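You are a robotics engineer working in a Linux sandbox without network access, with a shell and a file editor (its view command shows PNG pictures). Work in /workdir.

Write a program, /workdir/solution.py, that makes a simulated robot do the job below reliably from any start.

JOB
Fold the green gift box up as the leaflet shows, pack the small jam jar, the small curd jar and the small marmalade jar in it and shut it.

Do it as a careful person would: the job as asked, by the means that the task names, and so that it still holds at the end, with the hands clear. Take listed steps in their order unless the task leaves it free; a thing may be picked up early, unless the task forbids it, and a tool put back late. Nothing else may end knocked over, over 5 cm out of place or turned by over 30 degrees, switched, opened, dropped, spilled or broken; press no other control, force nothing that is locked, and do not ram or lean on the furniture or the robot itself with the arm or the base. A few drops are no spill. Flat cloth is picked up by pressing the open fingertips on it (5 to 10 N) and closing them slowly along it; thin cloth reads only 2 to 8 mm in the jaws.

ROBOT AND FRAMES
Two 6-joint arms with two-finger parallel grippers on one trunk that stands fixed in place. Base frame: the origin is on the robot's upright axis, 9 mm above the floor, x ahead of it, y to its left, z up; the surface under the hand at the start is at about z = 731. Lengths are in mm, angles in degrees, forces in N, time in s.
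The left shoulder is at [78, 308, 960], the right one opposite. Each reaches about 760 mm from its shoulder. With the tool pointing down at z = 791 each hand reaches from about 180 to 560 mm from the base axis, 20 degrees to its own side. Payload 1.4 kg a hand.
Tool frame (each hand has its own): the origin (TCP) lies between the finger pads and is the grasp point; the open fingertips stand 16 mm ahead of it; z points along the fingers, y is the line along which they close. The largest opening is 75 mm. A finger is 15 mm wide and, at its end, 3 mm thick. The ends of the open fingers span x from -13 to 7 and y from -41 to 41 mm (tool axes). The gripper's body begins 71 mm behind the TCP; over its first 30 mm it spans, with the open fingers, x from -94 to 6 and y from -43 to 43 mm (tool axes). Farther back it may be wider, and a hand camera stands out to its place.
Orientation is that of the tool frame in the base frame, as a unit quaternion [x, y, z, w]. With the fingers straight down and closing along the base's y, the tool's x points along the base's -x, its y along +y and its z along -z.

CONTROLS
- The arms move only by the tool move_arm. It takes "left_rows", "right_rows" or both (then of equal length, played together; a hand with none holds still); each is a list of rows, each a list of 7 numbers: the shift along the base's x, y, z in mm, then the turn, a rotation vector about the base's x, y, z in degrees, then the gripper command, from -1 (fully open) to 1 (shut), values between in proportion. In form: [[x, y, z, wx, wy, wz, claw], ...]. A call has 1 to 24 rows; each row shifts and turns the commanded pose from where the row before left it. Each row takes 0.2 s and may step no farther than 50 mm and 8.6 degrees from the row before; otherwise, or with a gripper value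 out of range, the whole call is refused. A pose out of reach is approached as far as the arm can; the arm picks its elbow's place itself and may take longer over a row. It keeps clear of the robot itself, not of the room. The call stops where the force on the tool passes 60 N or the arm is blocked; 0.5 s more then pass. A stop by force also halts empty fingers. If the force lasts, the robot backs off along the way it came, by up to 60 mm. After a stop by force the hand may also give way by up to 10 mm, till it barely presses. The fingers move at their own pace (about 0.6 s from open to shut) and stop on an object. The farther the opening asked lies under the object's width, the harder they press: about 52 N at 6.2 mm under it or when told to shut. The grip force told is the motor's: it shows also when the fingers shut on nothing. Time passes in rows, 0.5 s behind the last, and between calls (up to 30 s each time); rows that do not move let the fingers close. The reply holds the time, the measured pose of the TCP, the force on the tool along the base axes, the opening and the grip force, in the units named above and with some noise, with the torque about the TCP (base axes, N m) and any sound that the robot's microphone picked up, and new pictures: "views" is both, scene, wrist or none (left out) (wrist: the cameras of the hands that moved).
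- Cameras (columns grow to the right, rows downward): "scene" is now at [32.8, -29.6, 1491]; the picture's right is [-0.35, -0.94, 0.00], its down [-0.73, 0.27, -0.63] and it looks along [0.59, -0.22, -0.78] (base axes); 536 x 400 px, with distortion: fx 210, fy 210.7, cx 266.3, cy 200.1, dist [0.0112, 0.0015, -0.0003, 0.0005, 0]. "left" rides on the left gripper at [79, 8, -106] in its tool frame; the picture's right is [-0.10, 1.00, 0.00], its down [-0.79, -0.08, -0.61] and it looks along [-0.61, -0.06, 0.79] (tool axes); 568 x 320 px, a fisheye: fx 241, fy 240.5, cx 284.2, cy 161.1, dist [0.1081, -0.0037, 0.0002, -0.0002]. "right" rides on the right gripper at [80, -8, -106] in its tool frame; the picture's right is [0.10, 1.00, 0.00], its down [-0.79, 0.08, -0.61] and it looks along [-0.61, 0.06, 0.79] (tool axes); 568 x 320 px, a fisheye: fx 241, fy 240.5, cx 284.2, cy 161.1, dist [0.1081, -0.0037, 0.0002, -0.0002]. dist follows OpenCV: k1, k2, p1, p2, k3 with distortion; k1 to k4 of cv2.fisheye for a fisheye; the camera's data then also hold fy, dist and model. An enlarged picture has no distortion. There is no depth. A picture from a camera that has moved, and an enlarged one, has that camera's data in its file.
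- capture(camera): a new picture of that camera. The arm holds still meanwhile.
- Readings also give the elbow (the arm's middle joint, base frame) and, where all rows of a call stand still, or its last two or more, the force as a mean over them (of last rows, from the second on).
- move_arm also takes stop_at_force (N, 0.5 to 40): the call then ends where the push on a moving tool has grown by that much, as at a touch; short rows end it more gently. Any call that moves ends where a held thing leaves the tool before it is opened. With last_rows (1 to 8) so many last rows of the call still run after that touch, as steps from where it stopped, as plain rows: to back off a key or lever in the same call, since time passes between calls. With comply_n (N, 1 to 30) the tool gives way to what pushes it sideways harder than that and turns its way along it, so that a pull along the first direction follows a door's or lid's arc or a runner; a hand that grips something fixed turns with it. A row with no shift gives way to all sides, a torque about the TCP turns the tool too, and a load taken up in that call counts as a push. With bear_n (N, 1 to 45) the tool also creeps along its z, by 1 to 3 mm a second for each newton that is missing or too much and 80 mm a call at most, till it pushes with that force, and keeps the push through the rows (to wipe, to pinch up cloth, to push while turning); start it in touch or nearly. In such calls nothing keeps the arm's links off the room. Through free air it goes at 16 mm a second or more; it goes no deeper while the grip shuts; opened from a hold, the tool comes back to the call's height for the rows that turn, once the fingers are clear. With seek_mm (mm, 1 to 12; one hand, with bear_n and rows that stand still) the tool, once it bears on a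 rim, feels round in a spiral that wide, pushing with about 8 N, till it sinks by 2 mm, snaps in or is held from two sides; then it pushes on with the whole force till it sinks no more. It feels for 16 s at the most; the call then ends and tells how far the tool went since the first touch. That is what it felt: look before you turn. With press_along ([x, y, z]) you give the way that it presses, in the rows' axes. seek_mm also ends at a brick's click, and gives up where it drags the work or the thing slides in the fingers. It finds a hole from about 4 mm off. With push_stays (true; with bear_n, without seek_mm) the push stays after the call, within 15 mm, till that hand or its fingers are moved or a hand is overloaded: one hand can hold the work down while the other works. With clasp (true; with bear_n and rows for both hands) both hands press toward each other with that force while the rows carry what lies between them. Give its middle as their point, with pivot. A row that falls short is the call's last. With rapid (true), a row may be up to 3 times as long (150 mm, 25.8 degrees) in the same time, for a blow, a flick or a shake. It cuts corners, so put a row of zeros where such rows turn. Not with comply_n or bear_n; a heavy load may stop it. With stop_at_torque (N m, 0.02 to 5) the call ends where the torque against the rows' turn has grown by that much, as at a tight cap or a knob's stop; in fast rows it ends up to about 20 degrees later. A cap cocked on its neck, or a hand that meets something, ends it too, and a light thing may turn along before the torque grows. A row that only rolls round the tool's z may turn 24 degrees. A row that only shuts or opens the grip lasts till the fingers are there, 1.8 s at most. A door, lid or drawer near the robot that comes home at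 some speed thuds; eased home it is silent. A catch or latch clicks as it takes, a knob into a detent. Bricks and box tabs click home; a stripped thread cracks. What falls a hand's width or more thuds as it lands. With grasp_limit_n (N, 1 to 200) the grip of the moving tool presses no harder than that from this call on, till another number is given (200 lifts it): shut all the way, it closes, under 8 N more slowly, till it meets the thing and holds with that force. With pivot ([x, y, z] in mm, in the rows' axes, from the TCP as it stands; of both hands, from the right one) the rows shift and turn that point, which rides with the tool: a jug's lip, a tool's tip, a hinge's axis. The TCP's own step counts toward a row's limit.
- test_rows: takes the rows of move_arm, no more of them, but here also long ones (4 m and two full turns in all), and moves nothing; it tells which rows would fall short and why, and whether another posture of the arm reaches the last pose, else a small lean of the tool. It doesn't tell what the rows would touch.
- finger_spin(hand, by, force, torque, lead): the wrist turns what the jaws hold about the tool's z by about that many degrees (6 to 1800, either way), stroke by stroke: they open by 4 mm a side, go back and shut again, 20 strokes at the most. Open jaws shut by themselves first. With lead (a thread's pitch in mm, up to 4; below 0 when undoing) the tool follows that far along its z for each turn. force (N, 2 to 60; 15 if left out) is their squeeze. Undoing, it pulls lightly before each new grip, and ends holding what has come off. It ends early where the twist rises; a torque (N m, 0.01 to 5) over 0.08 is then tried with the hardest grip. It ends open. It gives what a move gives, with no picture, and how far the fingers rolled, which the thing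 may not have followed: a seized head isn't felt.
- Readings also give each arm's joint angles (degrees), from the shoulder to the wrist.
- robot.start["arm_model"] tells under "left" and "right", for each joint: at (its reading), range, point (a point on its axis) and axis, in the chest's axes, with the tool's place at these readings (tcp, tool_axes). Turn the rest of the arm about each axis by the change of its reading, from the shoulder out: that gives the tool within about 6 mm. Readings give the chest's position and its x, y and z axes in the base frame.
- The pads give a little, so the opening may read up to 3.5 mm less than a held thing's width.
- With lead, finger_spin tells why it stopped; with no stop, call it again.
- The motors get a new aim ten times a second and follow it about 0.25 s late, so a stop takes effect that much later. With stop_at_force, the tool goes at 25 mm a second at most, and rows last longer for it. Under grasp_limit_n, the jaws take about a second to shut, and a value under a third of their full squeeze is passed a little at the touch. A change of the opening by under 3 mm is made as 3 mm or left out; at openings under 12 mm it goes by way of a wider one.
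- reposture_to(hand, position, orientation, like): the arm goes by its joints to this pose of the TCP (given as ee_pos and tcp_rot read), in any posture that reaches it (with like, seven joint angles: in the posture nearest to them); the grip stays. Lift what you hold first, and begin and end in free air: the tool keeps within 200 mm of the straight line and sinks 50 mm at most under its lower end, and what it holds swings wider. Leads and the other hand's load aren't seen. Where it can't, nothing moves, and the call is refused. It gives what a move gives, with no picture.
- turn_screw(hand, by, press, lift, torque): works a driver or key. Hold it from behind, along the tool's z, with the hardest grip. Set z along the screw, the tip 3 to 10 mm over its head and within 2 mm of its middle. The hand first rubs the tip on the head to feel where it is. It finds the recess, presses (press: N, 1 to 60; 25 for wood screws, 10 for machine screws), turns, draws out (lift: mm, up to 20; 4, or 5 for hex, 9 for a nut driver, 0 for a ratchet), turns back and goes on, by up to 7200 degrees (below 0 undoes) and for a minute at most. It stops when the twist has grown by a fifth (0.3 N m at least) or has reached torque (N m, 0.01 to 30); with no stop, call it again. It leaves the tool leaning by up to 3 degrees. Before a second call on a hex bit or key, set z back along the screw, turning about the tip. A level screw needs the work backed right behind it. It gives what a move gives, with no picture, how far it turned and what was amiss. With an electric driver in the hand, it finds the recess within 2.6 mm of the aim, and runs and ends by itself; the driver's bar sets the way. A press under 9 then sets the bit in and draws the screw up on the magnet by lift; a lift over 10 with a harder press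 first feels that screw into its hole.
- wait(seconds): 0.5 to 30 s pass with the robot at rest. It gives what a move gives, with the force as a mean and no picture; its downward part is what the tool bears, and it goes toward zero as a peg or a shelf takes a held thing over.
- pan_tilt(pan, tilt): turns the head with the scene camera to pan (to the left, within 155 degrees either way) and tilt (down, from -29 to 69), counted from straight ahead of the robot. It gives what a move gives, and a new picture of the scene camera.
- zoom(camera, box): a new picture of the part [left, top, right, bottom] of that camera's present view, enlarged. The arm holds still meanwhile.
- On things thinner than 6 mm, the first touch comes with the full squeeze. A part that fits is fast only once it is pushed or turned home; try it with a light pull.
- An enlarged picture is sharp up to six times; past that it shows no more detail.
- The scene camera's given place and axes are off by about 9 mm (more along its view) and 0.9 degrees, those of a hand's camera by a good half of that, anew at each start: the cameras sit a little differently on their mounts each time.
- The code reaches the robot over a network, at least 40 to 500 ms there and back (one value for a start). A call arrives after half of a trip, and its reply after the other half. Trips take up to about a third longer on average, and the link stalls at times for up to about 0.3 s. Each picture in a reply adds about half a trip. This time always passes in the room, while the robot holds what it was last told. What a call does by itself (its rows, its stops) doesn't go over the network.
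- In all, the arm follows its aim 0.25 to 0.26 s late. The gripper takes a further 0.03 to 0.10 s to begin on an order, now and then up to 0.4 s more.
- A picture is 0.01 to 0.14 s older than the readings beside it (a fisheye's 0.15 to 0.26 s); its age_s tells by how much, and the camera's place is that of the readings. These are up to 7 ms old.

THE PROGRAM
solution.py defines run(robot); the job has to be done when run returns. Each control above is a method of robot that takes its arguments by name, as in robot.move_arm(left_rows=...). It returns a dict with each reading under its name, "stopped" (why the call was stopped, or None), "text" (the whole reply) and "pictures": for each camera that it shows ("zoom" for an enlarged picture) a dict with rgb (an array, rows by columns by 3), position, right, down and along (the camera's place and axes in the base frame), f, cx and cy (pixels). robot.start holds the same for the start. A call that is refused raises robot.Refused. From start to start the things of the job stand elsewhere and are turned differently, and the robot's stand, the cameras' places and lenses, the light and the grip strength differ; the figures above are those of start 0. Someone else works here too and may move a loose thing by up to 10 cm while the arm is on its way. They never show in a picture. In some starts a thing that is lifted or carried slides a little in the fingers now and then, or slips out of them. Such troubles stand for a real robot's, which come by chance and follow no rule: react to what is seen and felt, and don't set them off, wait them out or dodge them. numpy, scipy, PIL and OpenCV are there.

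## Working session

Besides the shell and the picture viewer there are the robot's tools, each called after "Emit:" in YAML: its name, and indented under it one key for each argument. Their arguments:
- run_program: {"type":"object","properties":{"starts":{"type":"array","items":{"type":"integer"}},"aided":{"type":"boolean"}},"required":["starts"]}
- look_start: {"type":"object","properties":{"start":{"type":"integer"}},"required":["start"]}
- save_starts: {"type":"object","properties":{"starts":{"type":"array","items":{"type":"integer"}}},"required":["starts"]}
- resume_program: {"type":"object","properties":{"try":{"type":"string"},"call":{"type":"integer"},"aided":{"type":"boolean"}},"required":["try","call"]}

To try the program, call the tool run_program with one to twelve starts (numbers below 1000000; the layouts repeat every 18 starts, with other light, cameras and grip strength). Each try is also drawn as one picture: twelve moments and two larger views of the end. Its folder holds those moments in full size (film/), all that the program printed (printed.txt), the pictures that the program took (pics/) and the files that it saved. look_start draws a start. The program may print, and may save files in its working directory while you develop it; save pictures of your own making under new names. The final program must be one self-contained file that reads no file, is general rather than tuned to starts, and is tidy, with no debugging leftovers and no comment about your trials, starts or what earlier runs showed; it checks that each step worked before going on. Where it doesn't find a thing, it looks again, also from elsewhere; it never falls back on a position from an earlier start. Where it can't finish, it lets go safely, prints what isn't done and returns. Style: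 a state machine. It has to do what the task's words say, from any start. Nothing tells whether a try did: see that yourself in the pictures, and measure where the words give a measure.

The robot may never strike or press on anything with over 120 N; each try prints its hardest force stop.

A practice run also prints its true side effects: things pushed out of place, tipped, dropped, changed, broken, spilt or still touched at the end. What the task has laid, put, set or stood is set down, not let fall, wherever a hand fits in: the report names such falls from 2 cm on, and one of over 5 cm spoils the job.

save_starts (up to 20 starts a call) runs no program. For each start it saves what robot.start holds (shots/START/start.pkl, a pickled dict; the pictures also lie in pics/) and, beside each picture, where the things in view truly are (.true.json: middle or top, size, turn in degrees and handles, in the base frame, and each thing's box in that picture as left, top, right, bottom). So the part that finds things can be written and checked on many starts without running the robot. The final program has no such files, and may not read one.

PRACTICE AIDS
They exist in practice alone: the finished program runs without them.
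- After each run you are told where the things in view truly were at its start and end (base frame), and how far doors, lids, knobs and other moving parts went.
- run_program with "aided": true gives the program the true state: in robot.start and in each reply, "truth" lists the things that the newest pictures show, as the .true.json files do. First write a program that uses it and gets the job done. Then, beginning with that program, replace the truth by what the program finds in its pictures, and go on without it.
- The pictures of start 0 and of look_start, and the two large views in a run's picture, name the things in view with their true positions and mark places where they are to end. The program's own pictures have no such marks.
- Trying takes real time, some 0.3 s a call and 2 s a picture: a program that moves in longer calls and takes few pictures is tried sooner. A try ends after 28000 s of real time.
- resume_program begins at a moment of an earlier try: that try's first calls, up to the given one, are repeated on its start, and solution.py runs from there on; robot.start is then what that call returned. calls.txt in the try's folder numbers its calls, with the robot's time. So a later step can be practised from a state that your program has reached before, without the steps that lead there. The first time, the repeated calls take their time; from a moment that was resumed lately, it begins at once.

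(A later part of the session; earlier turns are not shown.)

Emit:
run_program:
  starts: [61,56,57,63,64,71,55,79,67,59,68,65]
  aided: true

```text
start 61: the program ran to its end; ended at 1033 s after 560 calls; force stops 0; side effects: none; picture: runs/129_start61/film.png
truly, at the start (base frame, mm): green gift box middle [508.0, 75.0, 745.0], turned 138.0 degrees; small jam jar middle [387.0, 382.0, 764.0], turned -139.0 degrees; green gift box inside top [505.0, 72.0, 747.0], turned 138.0 degrees; small curd jar middle [610.0, 376.0, 764.0], turned -162.0 degrees; small marmalade jar middle [662.0, -124.0, 764.0], turned -164.0 degrees; green gift box tuck flap middle [347.0, -106.0, 745.0], turned to -0.0 degrees (shut 90.0, open 0.0); green gift box lid middle [398.0, -48.0, 745.0], turned to -0.0 degrees (shut 90.0, open 0.0); green gift box right lid wing middle [320.0, 22.0, 745.0], turned to 0.0 degrees (shut 90.0, open 0.0); green gift box back wall middle [452.0, 13.0, 745.0], turned to -0.0 degrees (shut 90.0, open 0.0); green gift box left lid wing middle [477.0, -117.0, 745.0], turned to 0.0 degrees (shut 90.0, open 0.0); green gift box right back ear middle [369.0, 89.0, 745.0], turned to 0.0 degrees (shut 90.0, open 0.0); green gift box left back ear middle [537.0, -61.0, 745.0], turned to 0.0 degrees (shut 90.0, open 0.0); green gift box right outer wall middle [414.0, 158.0, 745.0], turned to -0.0 degrees (shut 90.0, open 0.0); green gift box right wall top middle [388.0, 182.0, 745.0], turned to -0.0 degrees (shut 90.0, open 0.0); green gift box right inner wall middle [363.0, 204.0, 745.0], turned to -0.0 degrees (shut 90.0, open 0.0); green gift box left outer wall middle [601.0, -8.0, 745.0], turned to -0.0 degrees (shut 90.0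, open 0.0)
truly, at the end (base frame, mm): green gift box middle [436.0, 18.0, 745.0], turned -92.0 degrees; small jam jar middle [420.0, 68.0, 767.0], turned 115.0 degrees; green gift box inside top [440.0, 18.0, 747.0], turned -92.0 degrees; small curd jar middle [431.0, 18.0, 767.0], turned 99.0 degrees; small marmalade jar middle [409.0, -28.0, 767.0], turned -93.0 degrees; green gift box left wall top middle [440.0, 109.0, 808.0], turned to 93.9 degrees (shut 90.0, open 0.0); green gift box left front ear middle [410.0, 110.0, 776.0], turned to 89.4 degrees (shut 90.0, open 0.0); green gift box left outer wall middle [440.0, 112.0, 777.0], turned to 89.6 degrees (shut 90.0, open 0.0); green gift box left inner wall middle [439.0, 105.0, 777.0], turned to 85.4 degrees (shut 90.0, open 0.0); green gift box left lid wing middle [441.0, 101.0, 783.0], turned to 89.0 degrees (shut 90.0, open 0.0)
truly, parts that move: green gift box tuck flap turns from 90 (shut) to 0 (open) degrees: -0 at the start, -0 to 128.8 on the way, 88.1 at the end; green gift box lid turns from 90 (shut) to 0 (open) degrees: -0 at the start, -72.3 to 91.5 on the way, 91.5 at the end; green gift box right lid wing turns from 90 (shut) to 0 (open) degrees: 0 at the start, 0 to 140.4 on the way, 89 at the end; green gift box back wall turns from 90 (shut) to 0 (open) degrees: -0 at the start, -0.1 to 161 on the way, 91.2 at the end; green gift box left lid wing turns from 90 (shut) to 0 (open) degrees: 0 at the start, -4.1 to 148.2 on the way, 89 at the end; green gift box right back ear turns from 90 (shut) to 0 (open) degrees: 0 at the start, -77 to 171.8 on the way, 89.5 at the end; green gift box left back ear turns from 90 (shut) to 0 (open) degrees: 0 at the start, -77 to 154.9 on the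 way, 89.5 at the end; green gift box right outer wall turns from 90 (shut) to 0 (open) degrees: -0 at the start, -0.4 to 90.4 on the way, 89.6 at the end

start 56: the program ran to its end; ended at 1139 s after 539 calls; force stops 0; side effects: none; picture: runs/129_start56/film.png
truly, at the start (base frame, mm): green gift box middle [446.0, -197.0, 733.0], turned -129.0 degrees; small jam jar middle [556.0, 102.0, 752.0], turned -146.0 degrees; green gift box inside top [449.0, -200.0, 735.0], turned -129.0 degrees; small curd jar middle [480.0, 118.0, 752.0], turned 80.0 degrees; small marmalade jar middle [563.0, -426.0, 752.0], turned -140.0 degrees; green gift box right outer wall middle [368.0, -294.0, 733.0], turned to -0.0 degrees (shut 90.0, open 0.0); green gift box right front ear middle [312.0, -233.0, 733.0], turned to -0.0 degrees (shut 90.0, open 0.0); green gift box right wall top middle [346.0, -321.0, 733.0], turned to -0.0 degrees (shut 90.0, open 0.0); green gift box right inner wall middle [324.0, -348.0, 733.0], turned to -0.0 degrees (shut 90.0, open 0.0); green gift box right back ear middle [439.0, -336.0, 733.0], turned to 0.0 degrees (shut 90.0, open 0.0); green gift box front wall middle [382.0, -145.0, 733.0], turned to 0.0 degrees (shut 90.0, open 0.0); green gift box back wall middle [511.0, -249.0, 733.0], turned to -0.0 degrees (shut 90.0, open 0.0); green gift box right lid wing middle [508.0, -382.0, 733.0], turned to 0.0 degrees (shut 90.0, open 0.0); green gift box lid middle [574.0, -301.0, 733.0], turned to -0.0 degrees (shut 90.0, open 0.0); green gift box left front ear middle [454.0, -58.0, 733.0], turned to -0.0 degrees (shut 90.0, open 0.0); green gift box left outer wall middle [525.0, -100.0, 733.0], turned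 to -0.0 degrees (shut 90.0, open 0.0)
truly, at the end (base frame, mm): green gift box middle [407.0, 6.0, 733.0], turned -88.0 degrees; small jam jar middle [395.0, 55.0, 755.0], turned 140.0 degrees; green gift box inside top [411.0, 6.0, 735.0], turned -88.0 degrees; small curd jar middle [413.0, 7.0, 755.0], turned 15.0 degrees; small marmalade jar middle [401.0, -43.0, 755.0], turned -32.0 degrees; green gift box left wall top middle [404.0, 96.0, 796.0], turned to 93.3 degrees (shut 90.0, open 0.0); green gift box left front ear middle [375.0, 95.0, 764.0], turned to 89.4 degrees (shut 90.0, open 0.0); green gift box left outer wall middle [404.0, 99.0, 765.0], turned to 89.6 degrees (shut 90.0, open 0.0); green gift box right wall top middle [411.0, -84.0, 796.0], turned to 93.8 degrees (shut 90.0, open 0.0); green gift box right front ear middle [381.0, -85.0, 764.0], turned to 89.4 degrees (shut 90.0, open 0.0); green gift box left inner wall middle [404.0, 92.0, 765.0], turned to 86.0 degrees (shut 90.0, open 0.0); green gift box left lid wing middle [406.0, 88.0, 771.0], turned to 89.0 degrees (shut 90.0, open 0.0); green gift box right outer wall middle [411.0, -88.0, 765.0], turned to 89.6 degrees (shut 90.0, open 0.0)
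truly, parts that move: green gift box right outer wall turns from 90 (shut) to 0 (open) degrees: -0 at the start, -0 to 90.4 on the way, 89.6 at the end; green gift box right front ear turns from 90 (shut) to 0 (open) degrees: -0 at the start, -77.6 to 172 on the way, 89.4 at the end; green gift box right wall top turns from 90 (shut) to 0 (open) degrees: -0 at the start, -0 to 99.1 on the way, 93.8 at the end; green gift box right inner wall turns from 90 (shut) to 0 (open) degrees: -0 at the start, -0 to 100.6 on the way, 85.5 at the end; green gift box right back ear turns from 90 (shut) to 0 (open) degrees: 0 at the start, -45.4 to 171.7 on the way, 89.5 at the end; green gift box front wall turns from 90 (shut) to 0 (open) degrees: 0 at the start, 0 to 161.2 on the way, 89.2 at the end; green gift box back wall turns from 90 (shut) to 0 (open) degrees: -0 at the start, -0.1 to 152.1 on the way, 91.2 at the end; green gift box right lid wing turns from 90 (shut) to 0 (open) degrees: 0 at the start, 0 to 140.5 on the way, 89 at the end
Trying to slide the blank within reach: the box doesn't look as it should.

start 57: the program ran to its end; ended at 1166 s after 569 calls; force stops 0; side effects: none; picture: runs/129_start57/film.png
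truly, at the start (base frame, mm): green gift box middle [482.0, 21.0, 738.0], turned -122.0 degrees; small jam jar middle [439.0, 211.0, 757.0], turned -19.0 degrees; green gift box inside top [485.0, 19.0, 740.0], turned -122.0 degrees; small curd jar middle [486.0, 298.0, 757.0], turned 15.0 degrees; small marmalade jar middle [463.0, -326.0, 757.0], turned -56.0 degrees; green gift box right front ear middle [353.0, -31.0, 738.0], turned to -0.0 degrees (shut 90.0, open 0.0); green gift box right inner wall middle [379.0, -143.0, 738.0], turned to -0.0 degrees (shut 90.0, open 0.0); green gift box right wall top middle [397.0, -115.0, 738.0], turned to -0.0 degrees (shut 90.0, open 0.0); green gift box right outer wall middle [416.0, -85.0, 738.0], turned to -0.0 degrees (shut 90.0, open 0.0); green gift box front wall middle [412.0, 65.0, 738.0], turned to 0.0 degrees (shut 90.0, open 0.0); green gift box right back ear middle [492.0, -117.0, 738.0], turned to 0.0 degrees (shut 90.0, open 0.0); green gift box left front ear middle [472.0, 160.0, 738.0], turned to -0.0 degrees (shut 90.0, open 0.0); green gift box back wall middle [552.0, -23.0, 738.0], turned to -0.0 degrees (shut 90.0, open 0.0); green gift box left outer wall middle [548.0, 127.0, 738.0], turned to -0.0 degrees (shut 90.0, open 0.0); green gift box right lid wing middle [566.0, -155.0, 738.0], turned to 0.0 degrees (shut 90.0, open 0.0); green gift box left wall top middle [566.0, 157.0, 738.0], turned to -0.0 degrees (shut 90.0, open 0.0)
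truly, at the end (base frame, mm): green gift box middle [420.0, 3.0, 738.0], turned -89.0 degrees; small jam jar middle [409.0, 51.0, 760.0], turned -99.0 degrees; green gift box inside top [424.0, 3.0, 740.0], turned -89.0 degrees; small curd jar middle [421.0, 7.0, 760.0], turned -75.0 degrees; small marmalade jar middle [412.0, -42.0, 760.0], turned 37.0 degrees; green gift box left wall top middle [418.0, 94.0, 801.0], turned to 94.2 degrees (shut 90.0, open 0.0); green gift box left front ear middle [389.0, 93.0, 768.0], turned to 89.4 degrees (shut 90.0, open 0.0); green gift box left outer wall middle [418.0, 97.0, 770.0], turned to 89.6 degrees (shut 90.0, open 0.0); green gift box right wall top middle [421.0, -87.0, 801.0], turned to 93.6 degrees (shut 90.0, open 0.0); green gift box left inner wall middle [418.0, 90.0, 770.0], turned to 85.1 degrees (shut 90.0, open 0.0); green gift box left lid wing middle [420.0, 86.0, 776.0], turned to 89.0 degrees (shut 90.0, open 0.0); green gift box right front ear middle [392.0, -87.0, 768.0], turned to 89.4 degrees (shut 90.0, open 0.0)
truly, parts that move: green gift box right front ear turns from 90 (shut) to 0 (open) degrees: -0 at the start, -75.4 to 171.9 on the way, 89.4 at the end; green gift box right inner wall turns from 90 (shut) to 0 (open) degrees: -0 at the start, -0 to 111.2 on the way, 85.7 at the end; green gift box right wall top turns from 90 (shut) to 0 (open) degrees: -0 at the start, -0 to 99.1 on the way, 93.6 at the end; green gift box right outer wall turns from 90 (shut) to 0 (open) degrees: -0 at the start, -0.8 to 90.4 on the way, 89.6 at the end; green gift box front wall turns from 90 (shut) to 0 (open) degrees: 0 at the start, 0 to 160.9 on the way, 89.2 at the end; green gift box right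 back ear turns from 90 (shut) to 0 (open) degrees: 0 at the start, -76.9 to 172 on the way, 89.4 at the end; green gift box left front ear turns from 90 (shut) to 0 (open) degrees: -0 at the start, -75.4 to 172 on the way, 89.4 at the end; green gift box back wall turns from 90 (shut) to 0 (open) degrees: -0 at the start, -0.1 to 161.3 on the way, 91.2 at the end
Trying to pack the jars: the left hand holds no jar.

start 63: the program ran to its end; ended at 1070 s after 491 calls; force stops 0; side effects: preserves box on the floor; picture: runs/129_start63/film.png
truly, at the start (base frame, mm): green gift box middle [476.0, -100.0, 748.0], turned -149.0 degrees; small jam jar middle [593.0, 214.0, 766.0], turned -138.0 degrees; green gift box inside top [478.0, -104.0, 749.0], turned -149.0 degrees; small curd jar middle [416.0, 123.0, 766.0], turned -156.0 degrees; small marmalade jar middle [462.0, -362.0, 766.0], turned 13.0 degrees; green gift box right wall top middle [339.0, -183.0, 748.0], turned to -0.0 degrees (shut 90.0, open 0.0); green gift box right inner wall middle [310.0, -200.0, 748.0], turned to -0.0 degrees (shut 90.0, open 0.0); green gift box right outer wall middle [369.0, -165.0, 748.0], turned to -0.0 degrees (shut 90.0, open 0.0); green gift box right back ear middle [421.0, -228.0, 748.0], turned to 0.0 degrees (shut 90.0, open 0.0); green gift box right lid wing middle [471.0, -295.0, 748.0], turned to 0.0 degrees (shut 90.0, open 0.0); green gift box right front ear middle [337.0, -88.0, 748.0], turned to -0.0 degrees (shut 90.0, open 0.0); green gift box front wall middle [433.0, -29.0, 748.0], turned to 0.0 degrees (shut 90.0, open 0.0); green gift box back wall middle [519.0, -171.0, 748.0], turned to -0.0 degrees (shut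 90.0, open 0.0); green gift box lid middle [561.0, -241.0, 748.0], turned to -0.0 degrees (shut 90.0, open 0.0); green gift box left front ear middle [530.0, 28.0, 748.0], turned to -0.0 degrees (shut 90.0, open 0.0); green gift box tuck flap middle [601.0, -308.0, 748.0], turned to -0.0 degrees (shut 90.0, open 0.0)
truly, at the end (base frame, mm): green gift box middle [138.0, 223.0, 31.0], turned -26.0 degrees; small jam jar middle [163.0, 243.0, 52.0], turned 158.0 degrees; green gift box inside top [140.0, 226.0, 33.0], turned -26.0 degrees; small curd jar middle [100.0, 274.0, 51.0], turned 156.0 degrees; small marmalade jar middle [202.0, 224.0, 51.0], turned 82.0 degrees
truly, parts that move: green gift box right wall top turns from 90 (shut) to 0 (open) degrees: -0 at the start, -0 to 99 on the way, 94.1 at the end; green gift box right inner wall turns from 90 (shut) to 0 (open) degrees: -0 at the start, -0 to 103.5 on the way, 85.3 at the end; green gift box right outer wall turns from 90 (shut) to 0 (open) degrees: -0 at the start, -0.1 to 90.4 on the way, 89.6 at the end; green gift box right back ear turns from 90 (shut) to 0 (open) degrees: 0 at the start, -78.3 to 171.9 on the way, 89.4 at the end; green gift box right lid wing turns from 90 (shut) to 0 (open) degrees: 0 at the start, 0 to 123 on the way, 64.8 at the end; green gift box right front ear turns from 90 (shut) to 0 (open) degrees: -0 at the start, -77.6 to 172 on the way, 89.4 at the end; green gift box front wall turns from 90 (shut) to 0 (open) degrees: 0 at the start, 0 to 161.2 on the way, 89.5 at the end; green gift box back wall turns from 90 (shut) to 0 (open) degrees: -0 at the start, -0 to 161.4 on the way, 89.1 at the end
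Trying to lower the lid with its wings inside: the box doesn't look as it should.
Trying to find the box again: the box isn't in view.
Trying to find the box again: the box isn't in view.
Trying to find the box again: the box isn't in view.
Trying to find the box again: the box isn't in view.

start 64: the program ran to its end; ended at 581 s after 334 calls; force stops 0; side effects: none; picture: runs/129_start64/film.png
truly, at the start (base frame, mm): green gift box middle [378.0, 13.0, 750.0], turned -66.0 degrees; small jam jar middle [547.0, 221.0, 768.0], turned -179.0 degrees; green gift box inside top [381.0, 14.0, 751.0], turned -66.0 degrees; small curd jar middle [448.0, 307.0, 768.0], turned 30.0 degrees; small marmalade jar middle [609.0, -188.0, 768.0], turned 60.0 degrees; green gift box front wall middle [302.0, -22.0, 750.0], turned to 0.0 degrees (shut 90.0, open 0.0); green gift box right front ear middle [350.0, -124.0, 750.0], turned to -0.0 degrees (shut 90.0, open 0.0); green gift box left front ear middle [257.0, 81.0, 750.0], turned to -0.0 degrees (shut 90.0, open 0.0); green gift box right outer wall middle [429.0, -101.0, 750.0], turned to -0.0 degrees (shut 90.0, open 0.0); green gift box right wall top middle [444.0, -133.0, 750.0], turned to -0.0 degrees (shut 90.0, open 0.0); green gift box right inner wall middle [458.0, -164.0, 750.0], turned to -0.0 degrees (shut 90.0, open 0.0); green gift box left outer wall middle [326.0, 126.0, 750.0], turned to -0.0 degrees (shut 90.0, open 0.0); green gift box back wall middle [454.0, 47.0, 750.0], turned to -0.0 degrees (shut 90.0, open 0.0); green gift box right back ear middle [498.0, -56.0, 750.0], turned to 0.0 degrees (shut 90.0, open 0.0); green gift box left wall top middle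 [312.0, 158.0, 750.0], turned to -0.0 degrees (shut 90.0, open 0.0); green gift box left inner wall middle [298.0, 189.0, 750.0], turned to -0.0 degrees (shut 90.0, open 0.0)
truly, at the end (base frame, mm): green gift box middle [412.0, 2.0, 752.0], turned -89.0 degrees; small jam jar middle [618.0, 306.0, 768.0], turned -169.0 degrees; green gift box inside top [417.0, 2.0, 754.0], turned -89.0 degrees; small curd jar middle [435.0, 422.0, 768.0], turned 46.0 degrees; small marmalade jar middle [642.0, -253.0, 768.0], turned 53.0 degrees; green gift box right inner wall middle [414.0, -192.0, 753.0], turned to -0.0 degrees (shut 90.0, open 0.0); green gift box left front ear middle [346.0, 110.0, 785.0], turned to -34.3 degrees (shut 90.0, open 0.0); green gift box right wall top middle [414.0, -158.0, 753.0], turned to -0.0 degrees (shut 90.0, open 0.0); green gift box front wall middle [360.0, 1.0, 787.0], turned to 85.0 degrees (shut 90.0, open 0.0); green gift box right front ear middle [348.0, -107.0, 785.0], turned to -34.3 degrees (shut 90.0, open 0.0); green gift box right outer wall middle [414.0, -123.0, 753.0], turned to 0.2 degrees (shut 90.0, open 0.0); green gift box left outer wall middle [411.0, 127.0, 753.0], turned to 0.1 degrees (shut 90.0, open 0.0); green gift box left wall top middle [411.0, 162.0, 753.0], turned to 0.0 degrees (shut 90.0, open 0.0); green gift box left inner wall middle [411.0, 196.0, 753.0], turned to -0.0 degrees (shut 90.0, open 0.0); green gift box left back ear middle [493.0, 115.0, 750.0], turned to 0.0 degrees (shut 90.0, open 0.0); green gift box right back ear middle [495.0, -110.0, 750.0], turned to 0.2 degrees (shut 90.0, open 0.0)
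truly, parts that move: green gift box front wall turns from 90 (shut) to 0 (open) degrees: 0 at the start, 0 to 161 on the way, 85 at the end; green gift box right front ear turns from 90 (shut) to 0 (open) degrees: -0 at the start, -76.9 to -0 on the way, -34.3 at the end; green gift box left front ear turns from 90 (shut) to 0 (open) degrees: -0 at the start, -76.9 to 0.3 on the way, -34.3 at the end; green gift box right outer wall turns from 90 (shut) to 0 (open) degrees: -0 at the start, -0 to 0.2 on the way, 0.2 at the end; green gift box right wall top turns from 90 (shut) to 0 (open) degrees: -0 at the start, -0 to -0 on the way, -0 at the end; green gift box right inner wall turns from 90 (shut) to 0 (open) degrees: -0 at the start, -0 to -0 on the way, -0 at the end; green gift box left outer wall turns from 90 (shut) to 0 (open) degrees: -0 at the start, -0 to 0.1 on the way, 0.1 at the end; green gift box back wall turns from 90 (shut) to 0 (open) degrees: -0 at the start, -0.1 to 3.1 on the way, 3.1 at the end
Trying to turn the box to the front: the box doesn't look as it should.
Trying to fold the ears in: the box doesn't look as it should.
Trying to raise the side walls: the box doesn't look as it should.
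Trying to raise the side walls: the box doesn't look as it should.
Trying to raise the side walls: the box doesn't look as it should.
Trying to raise the side walls: the box doesn't look as it should.

start 71: the program ran to its end; ended at 1051 s after 563 calls; force stops 0; side effects: none; picture: runs/129_start71/film.png
truly, at the start (base frame, mm): green gift box middle [503.0, -33.0, 739.0], turned 95.0 degrees; small jam jar middle [506.0, 272.0, 757.0], turned 116.0 degrees; green gift box inside top [499.0, -33.0, 740.0], turned 95.0 degrees; small curd jar middle [635.0, 263.0, 757.0], turned 106.0 degrees; small marmalade jar middle [413.0, -288.0, 757.0], turned 0.0 degrees; green gift box left lid wing middle [348.0, -151.0, 739.0], turned to 0.0 degrees (shut 90.0, open 0.0); green gift box lid middle [340.0, -46.0, 739.0], turned to -0.0 degrees (shut 90.0, open 0.0); green gift box tuck flap middle [262.0, -52.0, 739.0], turned to -0.0 degrees (shut 90.0, open 0.0); green gift box left back ear middle [431.0, -151.0, 739.0], turned to 0.0 degrees (shut 90.0, open 0.0); green gift box back wall middle [421.0, -39.0, 739.0], turned to -0.0 degrees (shut 90.0, open 0.0); green gift box right lid wing middle [331.0, 59.0, 739.0], turned to 0.0 degrees (shut 90.0, open 0.0); green gift box left outer wall middle [513.0, -157.0, 739.0], turned to -0.0 degrees (shut 90.0, open 0.0); green gift box left wall top middle [516.0, -192.0, 739.0], turned to -0.0 degrees (shut 90.0, open 0.0); green gift box left inner wall middle [519.0, -226.0, 739.0], turned to -0.0 degrees (shut 90.0, open 0.0); green gift box right back ear middle [413.0, 73.0, 739.0], turned to 0.0 degrees (shut 90.0, open 0.0); green gift box left front ear middle [594.0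, -138.0, 739.0], turned to -0.0 degrees (shut 90.0, open 0.0)
truly, at the end (base frame, mm): green gift box middle [429.0, 17.0, 739.0], turned -87.0 degrees; small jam jar middle [417.0, 64.0, 760.0], turned 37.0 degrees; green gift box inside top [433.0, 17.0, 740.0], turned -87.0 degrees; small curd jar middle [426.0, 20.0, 760.0], turned 22.0 degrees; small marmalade jar middle [419.0, -31.0, 760.0], turned 89.0 degrees; green gift box left wall top middle [425.0, 107.0, 802.0], turned to 93.6 degrees (shut 90.0, open 0.0); green gift box left front ear middle [396.0, 106.0, 769.0], turned to 89.4 degrees (shut 90.0, open 0.0); green gift box left outer wall middle [425.0, 111.0, 771.0], turned to 89.6 degrees (shut 90.0, open 0.0); green gift box left inner wall middle [425.0, 104.0, 771.0], turned to 85.7 degrees (shut 90.0, open 0.0); green gift box left lid wing middle [427.0, 100.0, 777.0], turned to 89.0 degrees (shut 90.0, open 0.0)
truly, parts that move: green gift box left lid wing turns from 90 (shut) to 0 (open) degrees: 0 at the start, -4.3 to 149.6 on the way, 89 at the end; green gift box lid turns from 90 (shut) to 0 (open) degrees: -0 at the start, -61 to 91.5 on the way, 91.5 at the end; green gift box tuck flap turns from 90 (shut) to 0 (open) degrees: -0 at the start, -0 to 130.9 on the way, 88.1 at the end; green gift box left back ear turns from 90 (shut) to 0 (open) degrees: 0 at the start, -46.6 to 154.7 on the way, 89.5 at the end; green gift box back wall turns from 90 (shut) to 0 (open) degrees: -0 at the start, -0 to 152.5 on the way, 91.2 at the end; green gift box right lid wing turns from 90 (shut) to 0 (open) degrees: 0 at the start, 0 to 141.7 on the way, 89 at the end; green gift box left outer wall turns from 90 (shut) to 0 (open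) degrees: -0 at the start, -0 to 90.4 on the way, 89.6 at the end; green gift box left wall top turns from 90 (shut) to 0 (open) degrees: -0 at the start, -0 to 93.7 on the way, 93.6 at the end
Trying to pack the jars: the jar has met something on its way down.

start 55: the program ran to its end; ended at 1077 s after 546 calls; force stops 0; side effects: none; picture: runs/129_start55/film.png
truly, at the start (base frame, mm): green gift box middle [438.0, -99.0, 743.0], turned -97.0 degrees; small jam jar middle [556.0, 197.0, 762.0], turned -104.0 degrees; green gift box inside top [442.0, -100.0, 745.0], turned -97.0 degrees; small curd jar middle [630.0, 51.0, 762.0], turned 174.0 degrees; small marmalade jar middle [368.0, -463.0, 762.0], turned -37.0 degrees; green gift box right front ear middle [344.0, -201.0, 743.0], turned to -0.0 degrees (shut 90.0, open 0.0); green gift box right outer wall middle [423.0, -223.0, 743.0], turned to -0.0 degrees (shut 90.0, open 0.0); green gift box right wall top middle [419.0, -258.0, 743.0], turned to -0.0 degrees (shut 90.0, open 0.0); green gift box front wall middle [356.0, -89.0, 743.0], turned to 0.0 degrees (shut 90.0, open 0.0); green gift box right inner wall middle [415.0, -292.0, 743.0], turned to -0.0 degrees (shut 90.0, open 0.0); green gift box right back ear middle [506.0, -221.0, 743.0], turned to 0.0 degrees (shut 90.0, open 0.0); green gift box back wall middle [521.0, -109.0, 743.0], turned to -0.0 degrees (shut 90.0, open 0.0); green gift box left front ear middle [371.0, 22.0, 743.0], turned to -0.0 degrees (shut 90.0, open 0.0); green gift box left outer wall middle [453.0, 25.0, 743.0], turned to -0.0 degrees (shut 90.0, open 0.0); green gift box right lid wing middle [589.0, -223.0, 743.0],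 turned to 0.0 degrees (shut 90.0, open 0.0); green gift box lid middle [602.0, -119.0, 743.0], turned to -0.0 degrees (shut 90.0, open 0.0)
truly, at the end (base frame, mm): green gift box middle [411.0, 19.0, 743.0], turned -84.0 degrees; small jam jar middle [414.0, 18.0, 765.0], turned -177.0 degrees; green gift box inside top [415.0, 20.0, 745.0], turned -84.0 degrees; small curd jar middle [394.0, 66.0, 765.0], turned 115.0 degrees; small marmalade jar middle [411.0, -31.0, 765.0], turned 88.0 degrees; green gift box left wall top middle [401.0, 109.0, 806.0], turned to 94.1 degrees (shut 90.0, open 0.0); green gift box left front ear middle [372.0, 106.0, 774.0], turned to 89.4 degrees (shut 90.0, open 0.0); green gift box left outer wall middle [401.0, 112.0, 775.0], turned to 89.6 degrees (shut 90.0, open 0.0); green gift box left inner wall middle [402.0, 105.0, 775.0], turned to 85.3 degrees (shut 90.0, open 0.0); green gift box left lid wing middle [404.0, 101.0, 781.0], turned to 89.0 degrees (shut 90.0, open 0.0); green gift box right wall top middle [421.0, -70.0, 806.0], turned to 94.1 degrees (shut 90.0, open 0.0); green gift box right front ear middle [391.0, -73.0, 774.0], turned to 89.4 degrees (shut 90.0, open 0.0)
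truly, parts that move: green gift box right front ear turns from 90 (shut) to 0 (open) degrees: -0 at the start, -77 to 172 on the way, 89.4 at the end; green gift box right outer wall turns from 90 (shut) to 0 (open) degrees: -0 at the start, -0.1 to 90.4 on the way, 89.6 at the end; green gift box right wall top turns from 90 (shut) to 0 (open) degrees: -0 at the start, -0 to 99.2 on the way, 94.1 at the end; green gift box front wall turns from 90 (shut) to 0 (open) degrees: 0 at the start, 0 to 161 on the way, 89.2 at the end; green gift box right inner wall turns from 90 (shut) to 0 (open) degrees: -0 at the start, -0 to 111.3 on the way, 85.2 at the end; green gift box right back ear turns from 90 (shut) to 0 (open) degrees: 0 at the start, -74.3 to 172 on the way, 89.5 at the end; green gift box back wall turns from 90 (shut) to 0 (open) degrees: -0 at the start, -0 to 160.5 on the way, 91.2 at the end; green gift box left front ear turns from 90 (shut) to 0 (open) degrees: -0 at the start, -77 to 171.9 on the way, 89.4 at the end

start 79: the program ran to its end; ended at 1030 s after 548 calls; force stops 0; side effects: none; picture: runs/129_start79/film.png
truly, at the start (base frame, mm): green gift box middle [508.0, 75.0, 745.0], turned 138.0 degrees; small jam jar middle [387.0, 382.0, 764.0], turned -139.0 degrees; green gift box inside top [505.0, 72.0, 747.0], turned 138.0 degrees; small curd jar middle [610.0, 376.0, 764.0], turned -162.0 degrees; small marmalade jar middle [662.0, -124.0, 764.0], turned -164.0 degrees; green gift box right lid wing middle [320.0, 22.0, 745.0], turned to 0.0 degrees (shut 90.0, open 0.0); green gift box tuck flap middle [347.0, -106.0, 745.0], turned to -0.0 degrees (shut 90.0, open 0.0); green gift box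 lid middle [398.0, -48.0, 745.0], turned to -0.0 degrees (shut 90.0, open 0.0); green gift box right back ear middle [369.0, 89.0, 745.0], turned to 0.0 degrees (shut 90.0, open 0.0); green gift box back wall middle [452.0, 13.0, 745.0], turned to -0.0 degrees (shut 90.0, open 0.0); green gift box right outer wall middle [414.0, 158.0, 745.0], turned to -0.0 degrees (shut 90.0, open 0.0); green gift box left lid wing middle [477.0, -117.0, 745.0], turned to 0.0 degrees (shut 90.0, open 0.0); green gift box right wall top middle [388.0, 182.0, 745.0], turned to -0.0 degrees (shut 90.0, open 0.0); green gift box right inner wall middle [363.0, 204.0, 745.0], turned to -0.0 degrees (shut 90.0, open 0.0); green gift box left back ear middle [537.0, -61.0, 745.0], turned to 0.0 degrees (shut 90.0, open 0.0); green gift box right front ear middle [478.0, 211.0, 745.0], turned to -0.0 degrees (shut 90.0, open 0.0)
truly, at the end (base frame, mm): green gift box middle [437.0, 22.0, 745.0], turned -88.0 degrees; small jam jar middle [422.0, 70.0, 767.0], turned 120.0 degrees; green gift box inside top [441.0, 22.0, 747.0], turned -88.0 degrees; small curd jar middle [436.0, 24.0, 767.0], turned 103.0 degrees; small marmalade jar middle [427.0, -26.0, 767.0], turned -89.0 degrees; green gift box left wall top middle [433.0, 112.0, 808.0], turned to 93.1 degrees (shut 90.0, open 0.0); green gift box left front ear middle [404.0, 111.0, 776.0], turned to 89.4 degrees (shut 90.0, open 0.0); green gift box left outer wall middle [433.0, 116.0, 777.0], turned to 89.6 degrees (shut 90.0, open 0.0); green gift box left inner wall middle [434.0, 108.0, 777.0], turned to 86.3 degrees (shut 90.0, open 0.0); green gift box left lid wing middle [435.0, 104.0, 783.0], turned to 89.0 degrees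 (shut 90.0, open 0.0)
truly, parts that move: green gift box right lid wing turns from 90 (shut) to 0 (open) degrees: 0 at the start, 0 to 143.3 on the way, 89 at the end; green gift box tuck flap turns from 90 (shut) to 0 (open) degrees: -0 at the start, -0 to 133 on the way, 88.1 at the end; green gift box lid turns from 90 (shut) to 0 (open) degrees: -0 at the start, -62.9 to 91.5 on the way, 91.5 at the end; green gift box right back ear turns from 90 (shut) to 0 (open) degrees: 0 at the start, -53.7 to 172 on the way, 89.5 at the end; green gift box back wall turns from 90 (shut) to 0 (open) degrees: -0 at the start, -0.1 to 154.8 on the way, 91.2 at the end; green gift box right outer wall turns from 90 (shut) to 0 (open) degrees: -0 at the start, -0.6 to 90.4 on the way, 89.6 at the end; green gift box left lid wing turns from 90 (shut) to 0 (open) degrees: 0 at the start, -6.1 to 147.2 on the way, 89 at the end; green gift box right wall top turns from 90 (shut) to 0 (open) degrees: -0 at the start, -0 to 98.8 on the way, 93.8 at the end

start 67: the program ran to its end; ended at 993 s after 521 calls; force stops 0; side effects: none; picture: runs/129_start67/film.png
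truly, at the start (base frame, mm): green gift box middle [363.0, 27.0, 743.0], turned -177.0 degrees; small jam jar middle [570.0, 295.0, 762.0], turned 24.0 degrees; green gift box inside top [363.0, 23.0, 745.0], turned -177.0 degrees; small curd jar middle [475.0, 206.0, 762.0], turned -15.0 degrees; small marmalade jar middle [351.0, -322.0, 762.0], turned -1.0 degrees; green gift box right lid wing middle [266.0, -142.0, 743.0], turned to 0.0 degrees (shut 90.0, open 0.0); green gift box lid middle [371.0, -137.0, 743.0], turned to -0.0 degrees (shut 90.0, open 0.0); green gift box right back ear middle [254.0, -60.0, 743.0], turned to 0.0 degrees (shut 90.0, open 0.0); green gift box back wall middle [367.0, -56.0, 743.0], turned to -0.0 degrees (shut 90.0, open 0.0); green gift box front wall middle [359.0, 110.0, 743.0], turned to 0.0 degrees (shut 90.0, open 0.0); green gift box tuck flap middle [374.0, -215.0, 743.0], turned to -0.0 degrees (shut 90.0, open 0.0); green gift box left front ear middle [472.0, 114.0, 743.0], turned to -0.0 degrees (shut 90.0, open 0.0); green gift box left lid wing middle [476.0, -132.0, 743.0], turned to 0.0 degrees (shut 90.0, open 0.0); green gift box right outer wall middle [238.0, 21.0, 743.0], turned to -0.0 degrees (shut 90.0, open 0.0); green gift box right front ear middle [247.0, 103.0, 743.0], turned to -0.0 degrees (shut 90.0, open 0.0); green gift box left back ear middle [479.0, -49.0, 743.0], turned to 0.0 degrees (shut 90.0, open 0.0)
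truly, at the end (base frame, mm): green gift box middle [400.0, 21.0, 743.0], turned -89.0 degrees; small jam jar middle [403.0, 22.0, 765.0], turned -64.0 degrees; green gift box inside top [404.0, 21.0, 745.0], turned -89.0 degrees; small curd jar middle [386.0, 71.0, 765.0], turned -97.0 degrees; small marmalade jar middle [376.0, -24.0, 765.0], turned 94.0 degrees; green gift box left wall top middle [398.0, 111.0, 806.0], turned to 93.1 degrees (shut 90.0, open 0.0); green gift box left front ear middle [369.0, 111.0, 774.0], turned to 89.4 degrees (shut 90.0, open 0.0); green gift box left outer wall middle [398.0, 115.0, 775.0], turned to 89.6 degrees (shut 90.0, open 0.0); green gift box left inner wall middle [398.0, 107.0, 775.0], turned to 86.3 degrees (shut 90.0, open 0.0); green gift box left lid wing middle [400.0, 103.0, 781.0], turned to 89.0 degrees (shut 90.0, open 0.0); green gift box right wall top middle [402.0, -69.0, 806.0], turned to 93.5 degrees (shut 90.0, open 0.0)
truly, parts that move: green gift box right lid wing turns from 90 (shut) to 0 (open) degrees: 0 at the start, 0 to 143.1 on the way, 89 at the end; green gift box lid turns from 90 (shut) to 0 (open) degrees: -0 at the start, -63.7 to 91.5 on the way, 91.5 at the end; green gift box right back ear turns from 90 (shut) to 0 (open) degrees: 0 at the start, -45.9 to 171.4 on the way, 89.4 at the end; green gift box back wall turns from 90 (shut) to 0 (open) degrees: -0 at the start, -0 to 152.4 on the way, 89 at the end; green gift box front wall turns from 90 (shut) to 0 (open) degrees: 0 at the start, 0 to 154.6 on the way, 89.2 at the end; green gift box tuck flap turns from 90 (shut) to 0 (open) degrees: -0 at the start, -0 to 133.5 on the way, 88.1 at the end; green gift box left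 front ear turns from 90 (shut) to 0 (open) degrees: -0 at the start, -53.1 to 172 on the way, 89.4 at the end; green gift box left lid wing turns from 90 (shut) to 0 (open) degrees: 0 at the start, -4.3 to 143.3 on the way, 89 at the end
Trying to press the lid home: the lid panel stands at 71 degrees.

start 59: the program ran to its end; ended at 505 s after 409 calls; force stops 0; side effects: none; picture: runs/129_start59/film.png
truly, at the start (base frame, mm): green gift box middle [425.0, 128.0, 737.0], turned 39.0 degrees; small jam jar middle [357.0, 434.0, 755.0], turned 6.0 degrees; green gift box inside top [422.0, 131.0, 738.0], turned 39.0 degrees; small curd jar middle [539.0, 411.0, 755.0], turned 66.0 degrees; small marmalade jar middle [448.0, -106.0, 755.0], turned -112.0 degrees; green gift box left inner wall middle [274.0, 7.0, 737.0], turned to -0.0 degrees (shut 90.0, open 0.0); green gift box left wall top middle [300.0, 28.0, 737.0], turned to -0.0 degrees (shut 90.0, open 0.0); green gift box left outer wall middle [327.0, 50.0, 737.0], turned to -0.0 degrees (shut 90.0, open 0.0); green gift box left front ear middle [388.0, -6.0, 737.0], turned to -0.0 degrees (shut 90.0, open 0.0); green gift box lid middle [321.0, 256.0, 737.0], turned to -0.0 degrees (shut 90.0, open 0.0); green gift box right lid wing middle [403.0, 322.0, 737.0], turned to 0.0 degrees (shut 90.0, open 0.0); green gift box tuck flap middle [273.0, 317.0, 737.0], turned to -0.0 degrees (shut 90.0, open 0.0); green gift box left back ear middle [286.0, 121.0, 737.0], turned to 0.0 degrees (shut 90.0, open 0.0); green gift box back wall middle [372.0, 193.0, 737.0], turned to -0.0 degrees (shut 90.0, open 0.0); green gift box right back ear middle [461.0, 262.0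, 737.0], turned to 0.0 degrees (shut 90.0, open 0.0); green gift box left lid wing middle [240.0, 190.0, 737.0], turned to 0.0 degrees (shut 90.0, open 0.0)
truly, at the end (base frame, mm): green gift box middle [394.0, 0.0, 737.0], turned -174.0 degrees; small jam jar middle [357.0, 434.0, 755.0], turned 6.0 degrees; green gift box inside top [395.0, -3.0, 738.0], turned -174.0 degrees; small curd jar middle [539.0, 411.0, 755.0], turned 66.0 degrees; small marmalade jar middle [626.0, -275.0, 755.0], turned -126.0 degrees; green gift box tuck flap middle [420.0, -240.0, 737.0], turned to 0.1 degrees (shut 90.0, open 0.0); green gift box lid middle [412.0, -163.0, 737.0], turned to 0.0 degrees (shut 90.0, open 0.0); green gift box left lid wing middle [516.0, -151.0, 737.0], turned to 0.1 degrees (shut 90.0, open 0.0); green gift box right lid wing middle [308.0, -174.0, 737.0], turned to 0.1 degrees (shut 90.0, open 0.0); green gift box back wall middle [403.0, -82.0, 737.0], turned to -0.0 degrees (shut 90.0, open 0.0); green gift box left back ear middle [515.0, -68.0, 737.0], turned to 0.0 degrees (shut 90.0, open 0.0); green gift box right back ear middle [291.0, -93.0, 737.0], turned to 0.3 degrees (shut 90.0, open 0.0); green gift box left outer wall middle [518.0, 14.0, 737.0], turned to -0.0 degrees (shut 90.0, open 0.0); green gift box right outer wall middle [270.0, -13.0, 737.0], turned to -0.0 degrees (shut 90.0, open 0.0); green gift box left wall top middle [553.0, 18.0, 737.0], turned to 0.0 degrees (shut 90.0, open 0.0); green gift box right wall top middle [235.0, -17.0, 737.0], turned to 0.2 degrees (shut 90.0, open 0.0)
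truly, parts that move: green gift box left inner wall turns from 90 (shut) to 0 (open) degrees: -0 at the start, -0 to -0 on the way, 0 at the end; green gift box left wall top turns from 90 (shut) to 0 (open) degrees: -0 at the start, -0 to -0 on the way, 0 at the end; green gift box left outer wall turns from 90 (shut) to 0 (open) degrees: -0 at the start, -0 to -0 on the way, -0 at the end; green gift box left front ear turns from 90 (shut) to 0 (open) degrees: -0 at the start, -0 to 0.1 on the way, 0 at the end; green gift box lid turns from 90 (shut) to 0 (open) degrees: -0 at the start, -0 to -0 on the way, 0 at the end; green gift box right lid wing turns from 90 (shut) to 0 (open) degrees: 0 at the start, 0 to 0.1 on the way, 0.1 at the end; green gift box tuck flap turns from 90 (shut) to 0 (open) degrees: -0 at the start, -0 to 10.6 on the way, 0.1 at the end; green gift box left back ear turns from 90 (shut) to 0 (open) degrees: 0 at the start, 0 to 0 on the way, 0 at the end
Trying to lift the blank's edges off the table: the flap panel stands at 2 degrees.
Trying to lift the blank's edges off the table: the flap panel stands at 2 degrees.
Trying to lift the blank's edges off the table: the flap panel stands at 3 degrees.
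Trying to lift the blank's edges off the table: the flap panel stands at 3 degrees.

start 68: the program ran to its end; ended at 1182 s after 586 calls; force stops 0; side effects: none; picture: runs/129_start68/film.png
truly, at the start (base frame, mm): green gift box middle [444.0, 165.0, 741.0], turned -86.0 degrees; small jam jar middle [482.0, 490.0, 760.0], turned 6.0 degrees; green gift box inside top [448.0, 165.0, 743.0], turned -86.0 degrees; small curd jar middle [364.0, 499.0, 760.0], turned 153.0 degrees; small marmalade jar middle [537.0, -152.0, 760.0], turned 155.0 degrees; green gift box right front ear middle [370.0, 47.0, 741.0], turned to -0.0 degrees (shut 90.0, open 0.0); green gift box front wall middle [361.0, 159.0, 741.0], turned to 0.0 degrees (shut 90.0, open 0.0); green gift box right outer wall middle [452.0, 40.0, 741.0], turned to -0.0 degrees (shut 90.0, open 0.0); green gift box right wall top middle [454.0, 5.0, 741.0], turned to -0.0 degrees (shut 90.0, open 0.0); green gift box right inner wall middle [456.0, -29.0, 741.0], turned to -0.0 degrees (shut 90.0, open 0.0); green gift box left front ear middle [355.0, 272.0, 741.0], turned to -0.0 degrees (shut 90.0, open 0.0); green gift box left inner wall middle [431.0, 358.0, 741.0], turned to -0.0 degrees (shut 90.0, open 0.0); green gift box left wall top middle [433.0, 324.0, 741.0], turned to -0.0 degrees (shut 90.0, open 0.0); green gift box left outer wall middle [435.0, 289.0, 741.0], turned to -0.0 degrees (shut 90.0, open 0.0); green gift box right back ear middle [532.0, 57.0, 741.0], turned to 0.0 degrees (shut 90.0, open 0.0); green gift box left back ear middle [518.0, 282.0, 741.0], turned to 0.0 degrees (shut 90.0, open 0.0)
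truly, at the end (base frame, mm): green gift box middle [422.0, 22.0, 741.0], turned -86.0 degrees; small jam jar middle [403.0, 11.0, 763.0], turned -111.0 degrees; green gift box inside top [426.0, 22.0, 743.0], turned -86.0 degrees; small curd jar middle [396.0, 54.0, 763.0], turned 40.0 degrees; small marmalade jar middle [404.0, -37.0, 763.0], turned -106.0 degrees; green gift box left wall top middle [416.0, 112.0, 804.0], turned to 94.0 degrees (shut 90.0, open 0.0); green gift box left front ear middle [387.0, 109.0, 772.0], turned to 89.4 degrees (shut 90.0, open 0.0); green gift box left outer wall middle [415.0, 115.0, 773.0], turned to 89.6 degrees (shut 90.0, open 0.0); green gift box left inner wall middle [416.0, 108.0, 773.0], turned to 85.3 degrees (shut 90.0, open 0.0); green gift box left lid wing middle [418.0, 102.0, 779.0], turned to 92.7 degrees (shut 90.0, open 0.0); green gift box right wall top middle [429.0, -68.0, 804.0], turned to 93.7 degrees (shut 90.0, open 0.0)
truly, parts that move: green gift box right front ear turns from 90 (shut) to 0 (open) degrees: -0 at the start, -78.2 to 172 on the way, 89.4 at the end; green gift box front wall turns from 90 (shut) to 0 (open) degrees: 0 at the start, 0 to 161.4 on the way, 89.2 at the end; green gift box right outer wall turns from 90 (shut) to 0 (open) degrees: -0 at the start, -0.3 to 90.4 on the way, 89.6 at the end; green gift box right wall top turns from 90 (shut) to 0 (open) degrees: -0 at the start, -0 to 93.8 on the way, 93.7 at the end; green gift box right inner wall turns from 90 (shut) to 0 (open) degrees: -0 at the start, -0 to 111.2 on the way, 85.7 at the end; green gift box left front ear turns from 90 (shut) to 0 (open) degrees: -0 at the start, -78.2 to 171.5 on the way,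 89.4 at the end; green gift box left inner wall turns from 90 (shut) to 0 (open) degrees: -0 at the start, -0 to 110.7 on the way, 85.3 at the end; green gift box left wall top turns from 90 (shut) to 0 (open) degrees: -0 at the start, -0 to 98.8 on the way, 94 at the end
Trying to lower the lid with its wings inside: the box doesn't look as it should.
Trying to find the box again: the box doesn't look as it should.
Trying to find the box again: the box doesn't look as it should.
Trying to find the box again: the box isn't in view.

start 65: the program ran to its end; ended at 981 s after 527 calls; force stops 0; side effects: none; picture: runs/129_start65/film.png
truly, at the start (base frame, mm): green gift box middle [405.0, 220.0, 733.0], turned 92.0 degrees; small jam jar middle [177.0, 507.0, 751.0], turned -39.0 degrees; green gift box inside top [401.0, 220.0, 734.0], turned 92.0 degrees; small curd jar middle [273.0, 519.0, 751.0], turned 24.0 degrees; small marmalade jar middle [306.0, 60.0, 751.0], turned -60.0 degrees; green gift box left lid wing middle [244.0, 110.0, 733.0], turned to 0.0 degrees (shut 90.0, open 0.0); green gift box left back ear middle [327.0, 105.0, 733.0], turned to 0.0 degrees (shut 90.0, open 0.0); green gift box left inner wall middle [411.0, 26.0, 733.0], turned to -0.0 degrees (shut 90.0, open 0.0); green gift box left wall top middle [410.0, 60.0, 733.0], turned to -0.0 degrees (shut 90.0, open 0.0); green gift box right back ear middle [321.0, 330.0, 733.0], turned to 0.0 degrees (shut 90.0, open 0.0); green gift box left outer wall middle [409.0, 95.0, 733.0], turned to -0.0 degrees (shut 90.0, open 0.0); green gift box right lid wing middle [238.0, 320.0, 733.0], turned to 0.0 degrees (shut 90.0, open 0.0); green gift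 box right outer wall middle [402.0, 345.0, 733.0], turned to -0.0 degrees (shut 90.0, open 0.0); green gift box right wall top middle [401.0, 380.0, 733.0], turned to -0.0 degrees (shut 90.0, open 0.0); green gift box right inner wall middle [400.0, 414.0, 733.0], turned to -0.0 degrees (shut 90.0, open 0.0); green gift box back wall middle [322.0, 218.0, 733.0], turned to -0.0 degrees (shut 90.0, open 0.0)
truly, at the end (base frame, mm): green gift box middle [428.0, -2.0, 733.0], turned -90.0 degrees; small jam jar middle [435.0, -3.0, 754.0], turned 175.0 degrees; green gift box inside top [432.0, -2.0, 734.0], turned -90.0 degrees; small curd jar middle [416.0, -48.0, 754.0], turned -114.0 degrees; small marmalade jar middle [421.0, 46.0, 754.0], turned -102.0 degrees; green gift box right wall top middle [428.0, -92.0, 796.0], turned to 92.6 degrees (shut 90.0, open 0.0); green gift box right front ear middle [399.0, -92.0, 763.0], turned to 89.4 degrees (shut 90.0, open 0.0); green gift box left wall top middle [427.0, 88.0, 796.0], turned to 93.4 degrees (shut 90.0, open 0.0); green gift box right outer wall middle [428.0, -95.0, 765.0], turned to 89.6 degrees (shut 90.0, open 0.0); green gift box left front ear middle [398.0, 88.0, 763.0], turned to 89.4 degrees (shut 90.0, open 0.0); green gift box right inner wall middle [428.0, -88.0, 765.0], turned to 86.7 degrees (shut 90.0, open 0.0); green gift box right lid wing middle [430.0, -84.0, 771.0], turned to 89.0 degrees (shut 90.0, open 0.0); green gift box left outer wall middle [427.0, 92.0, 765.0], turned to 89.6 degrees (shut 90.0, open 0.0)
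truly, parts that move: green gift box left lid wing turns from 90 (shut) to 0 (open) degrees: 0 at the start, -2.3 to 146.9 on the way, 89 at the end; green gift box left back ear turns from 90 (shut) to 0 (open) degrees: 0 at the start, -46.4 to 158.6 on the way, 89.5 at the end; green gift box left inner wall turns from 90 (shut) to 0 (open) degrees: -0 at the start, -0 to 110.7 on the way, 85.9 at the end; green gift box left wall top turns from 90 (shut) to 0 (open) degrees: -0 at the start, -0 to 93.6 on the way, 93.4 at the end; green gift box right back ear turns from 90 (shut) to 0 (open) degrees: 0 at the start, -46.4 to 172 on the way, 89.4 at the end; green gift box left outer wall turns from 90 (shut) to 0 (open) degrees: -0 at the start, -0 to 90.4 on the way, 89.6 at the end; green gift box right lid wing turns from 90 (shut) to 0 (open) degrees: 0 at the start, 0 to 143.2 on the way, 89 at the end; green gift box right outer wall turns from 90 (shut) to 0 (open) degrees: -0 at the start, -0 to 90.4 on the way, 89.6 at the end
Trying to pack the jars: the left hand holds no jar.
```

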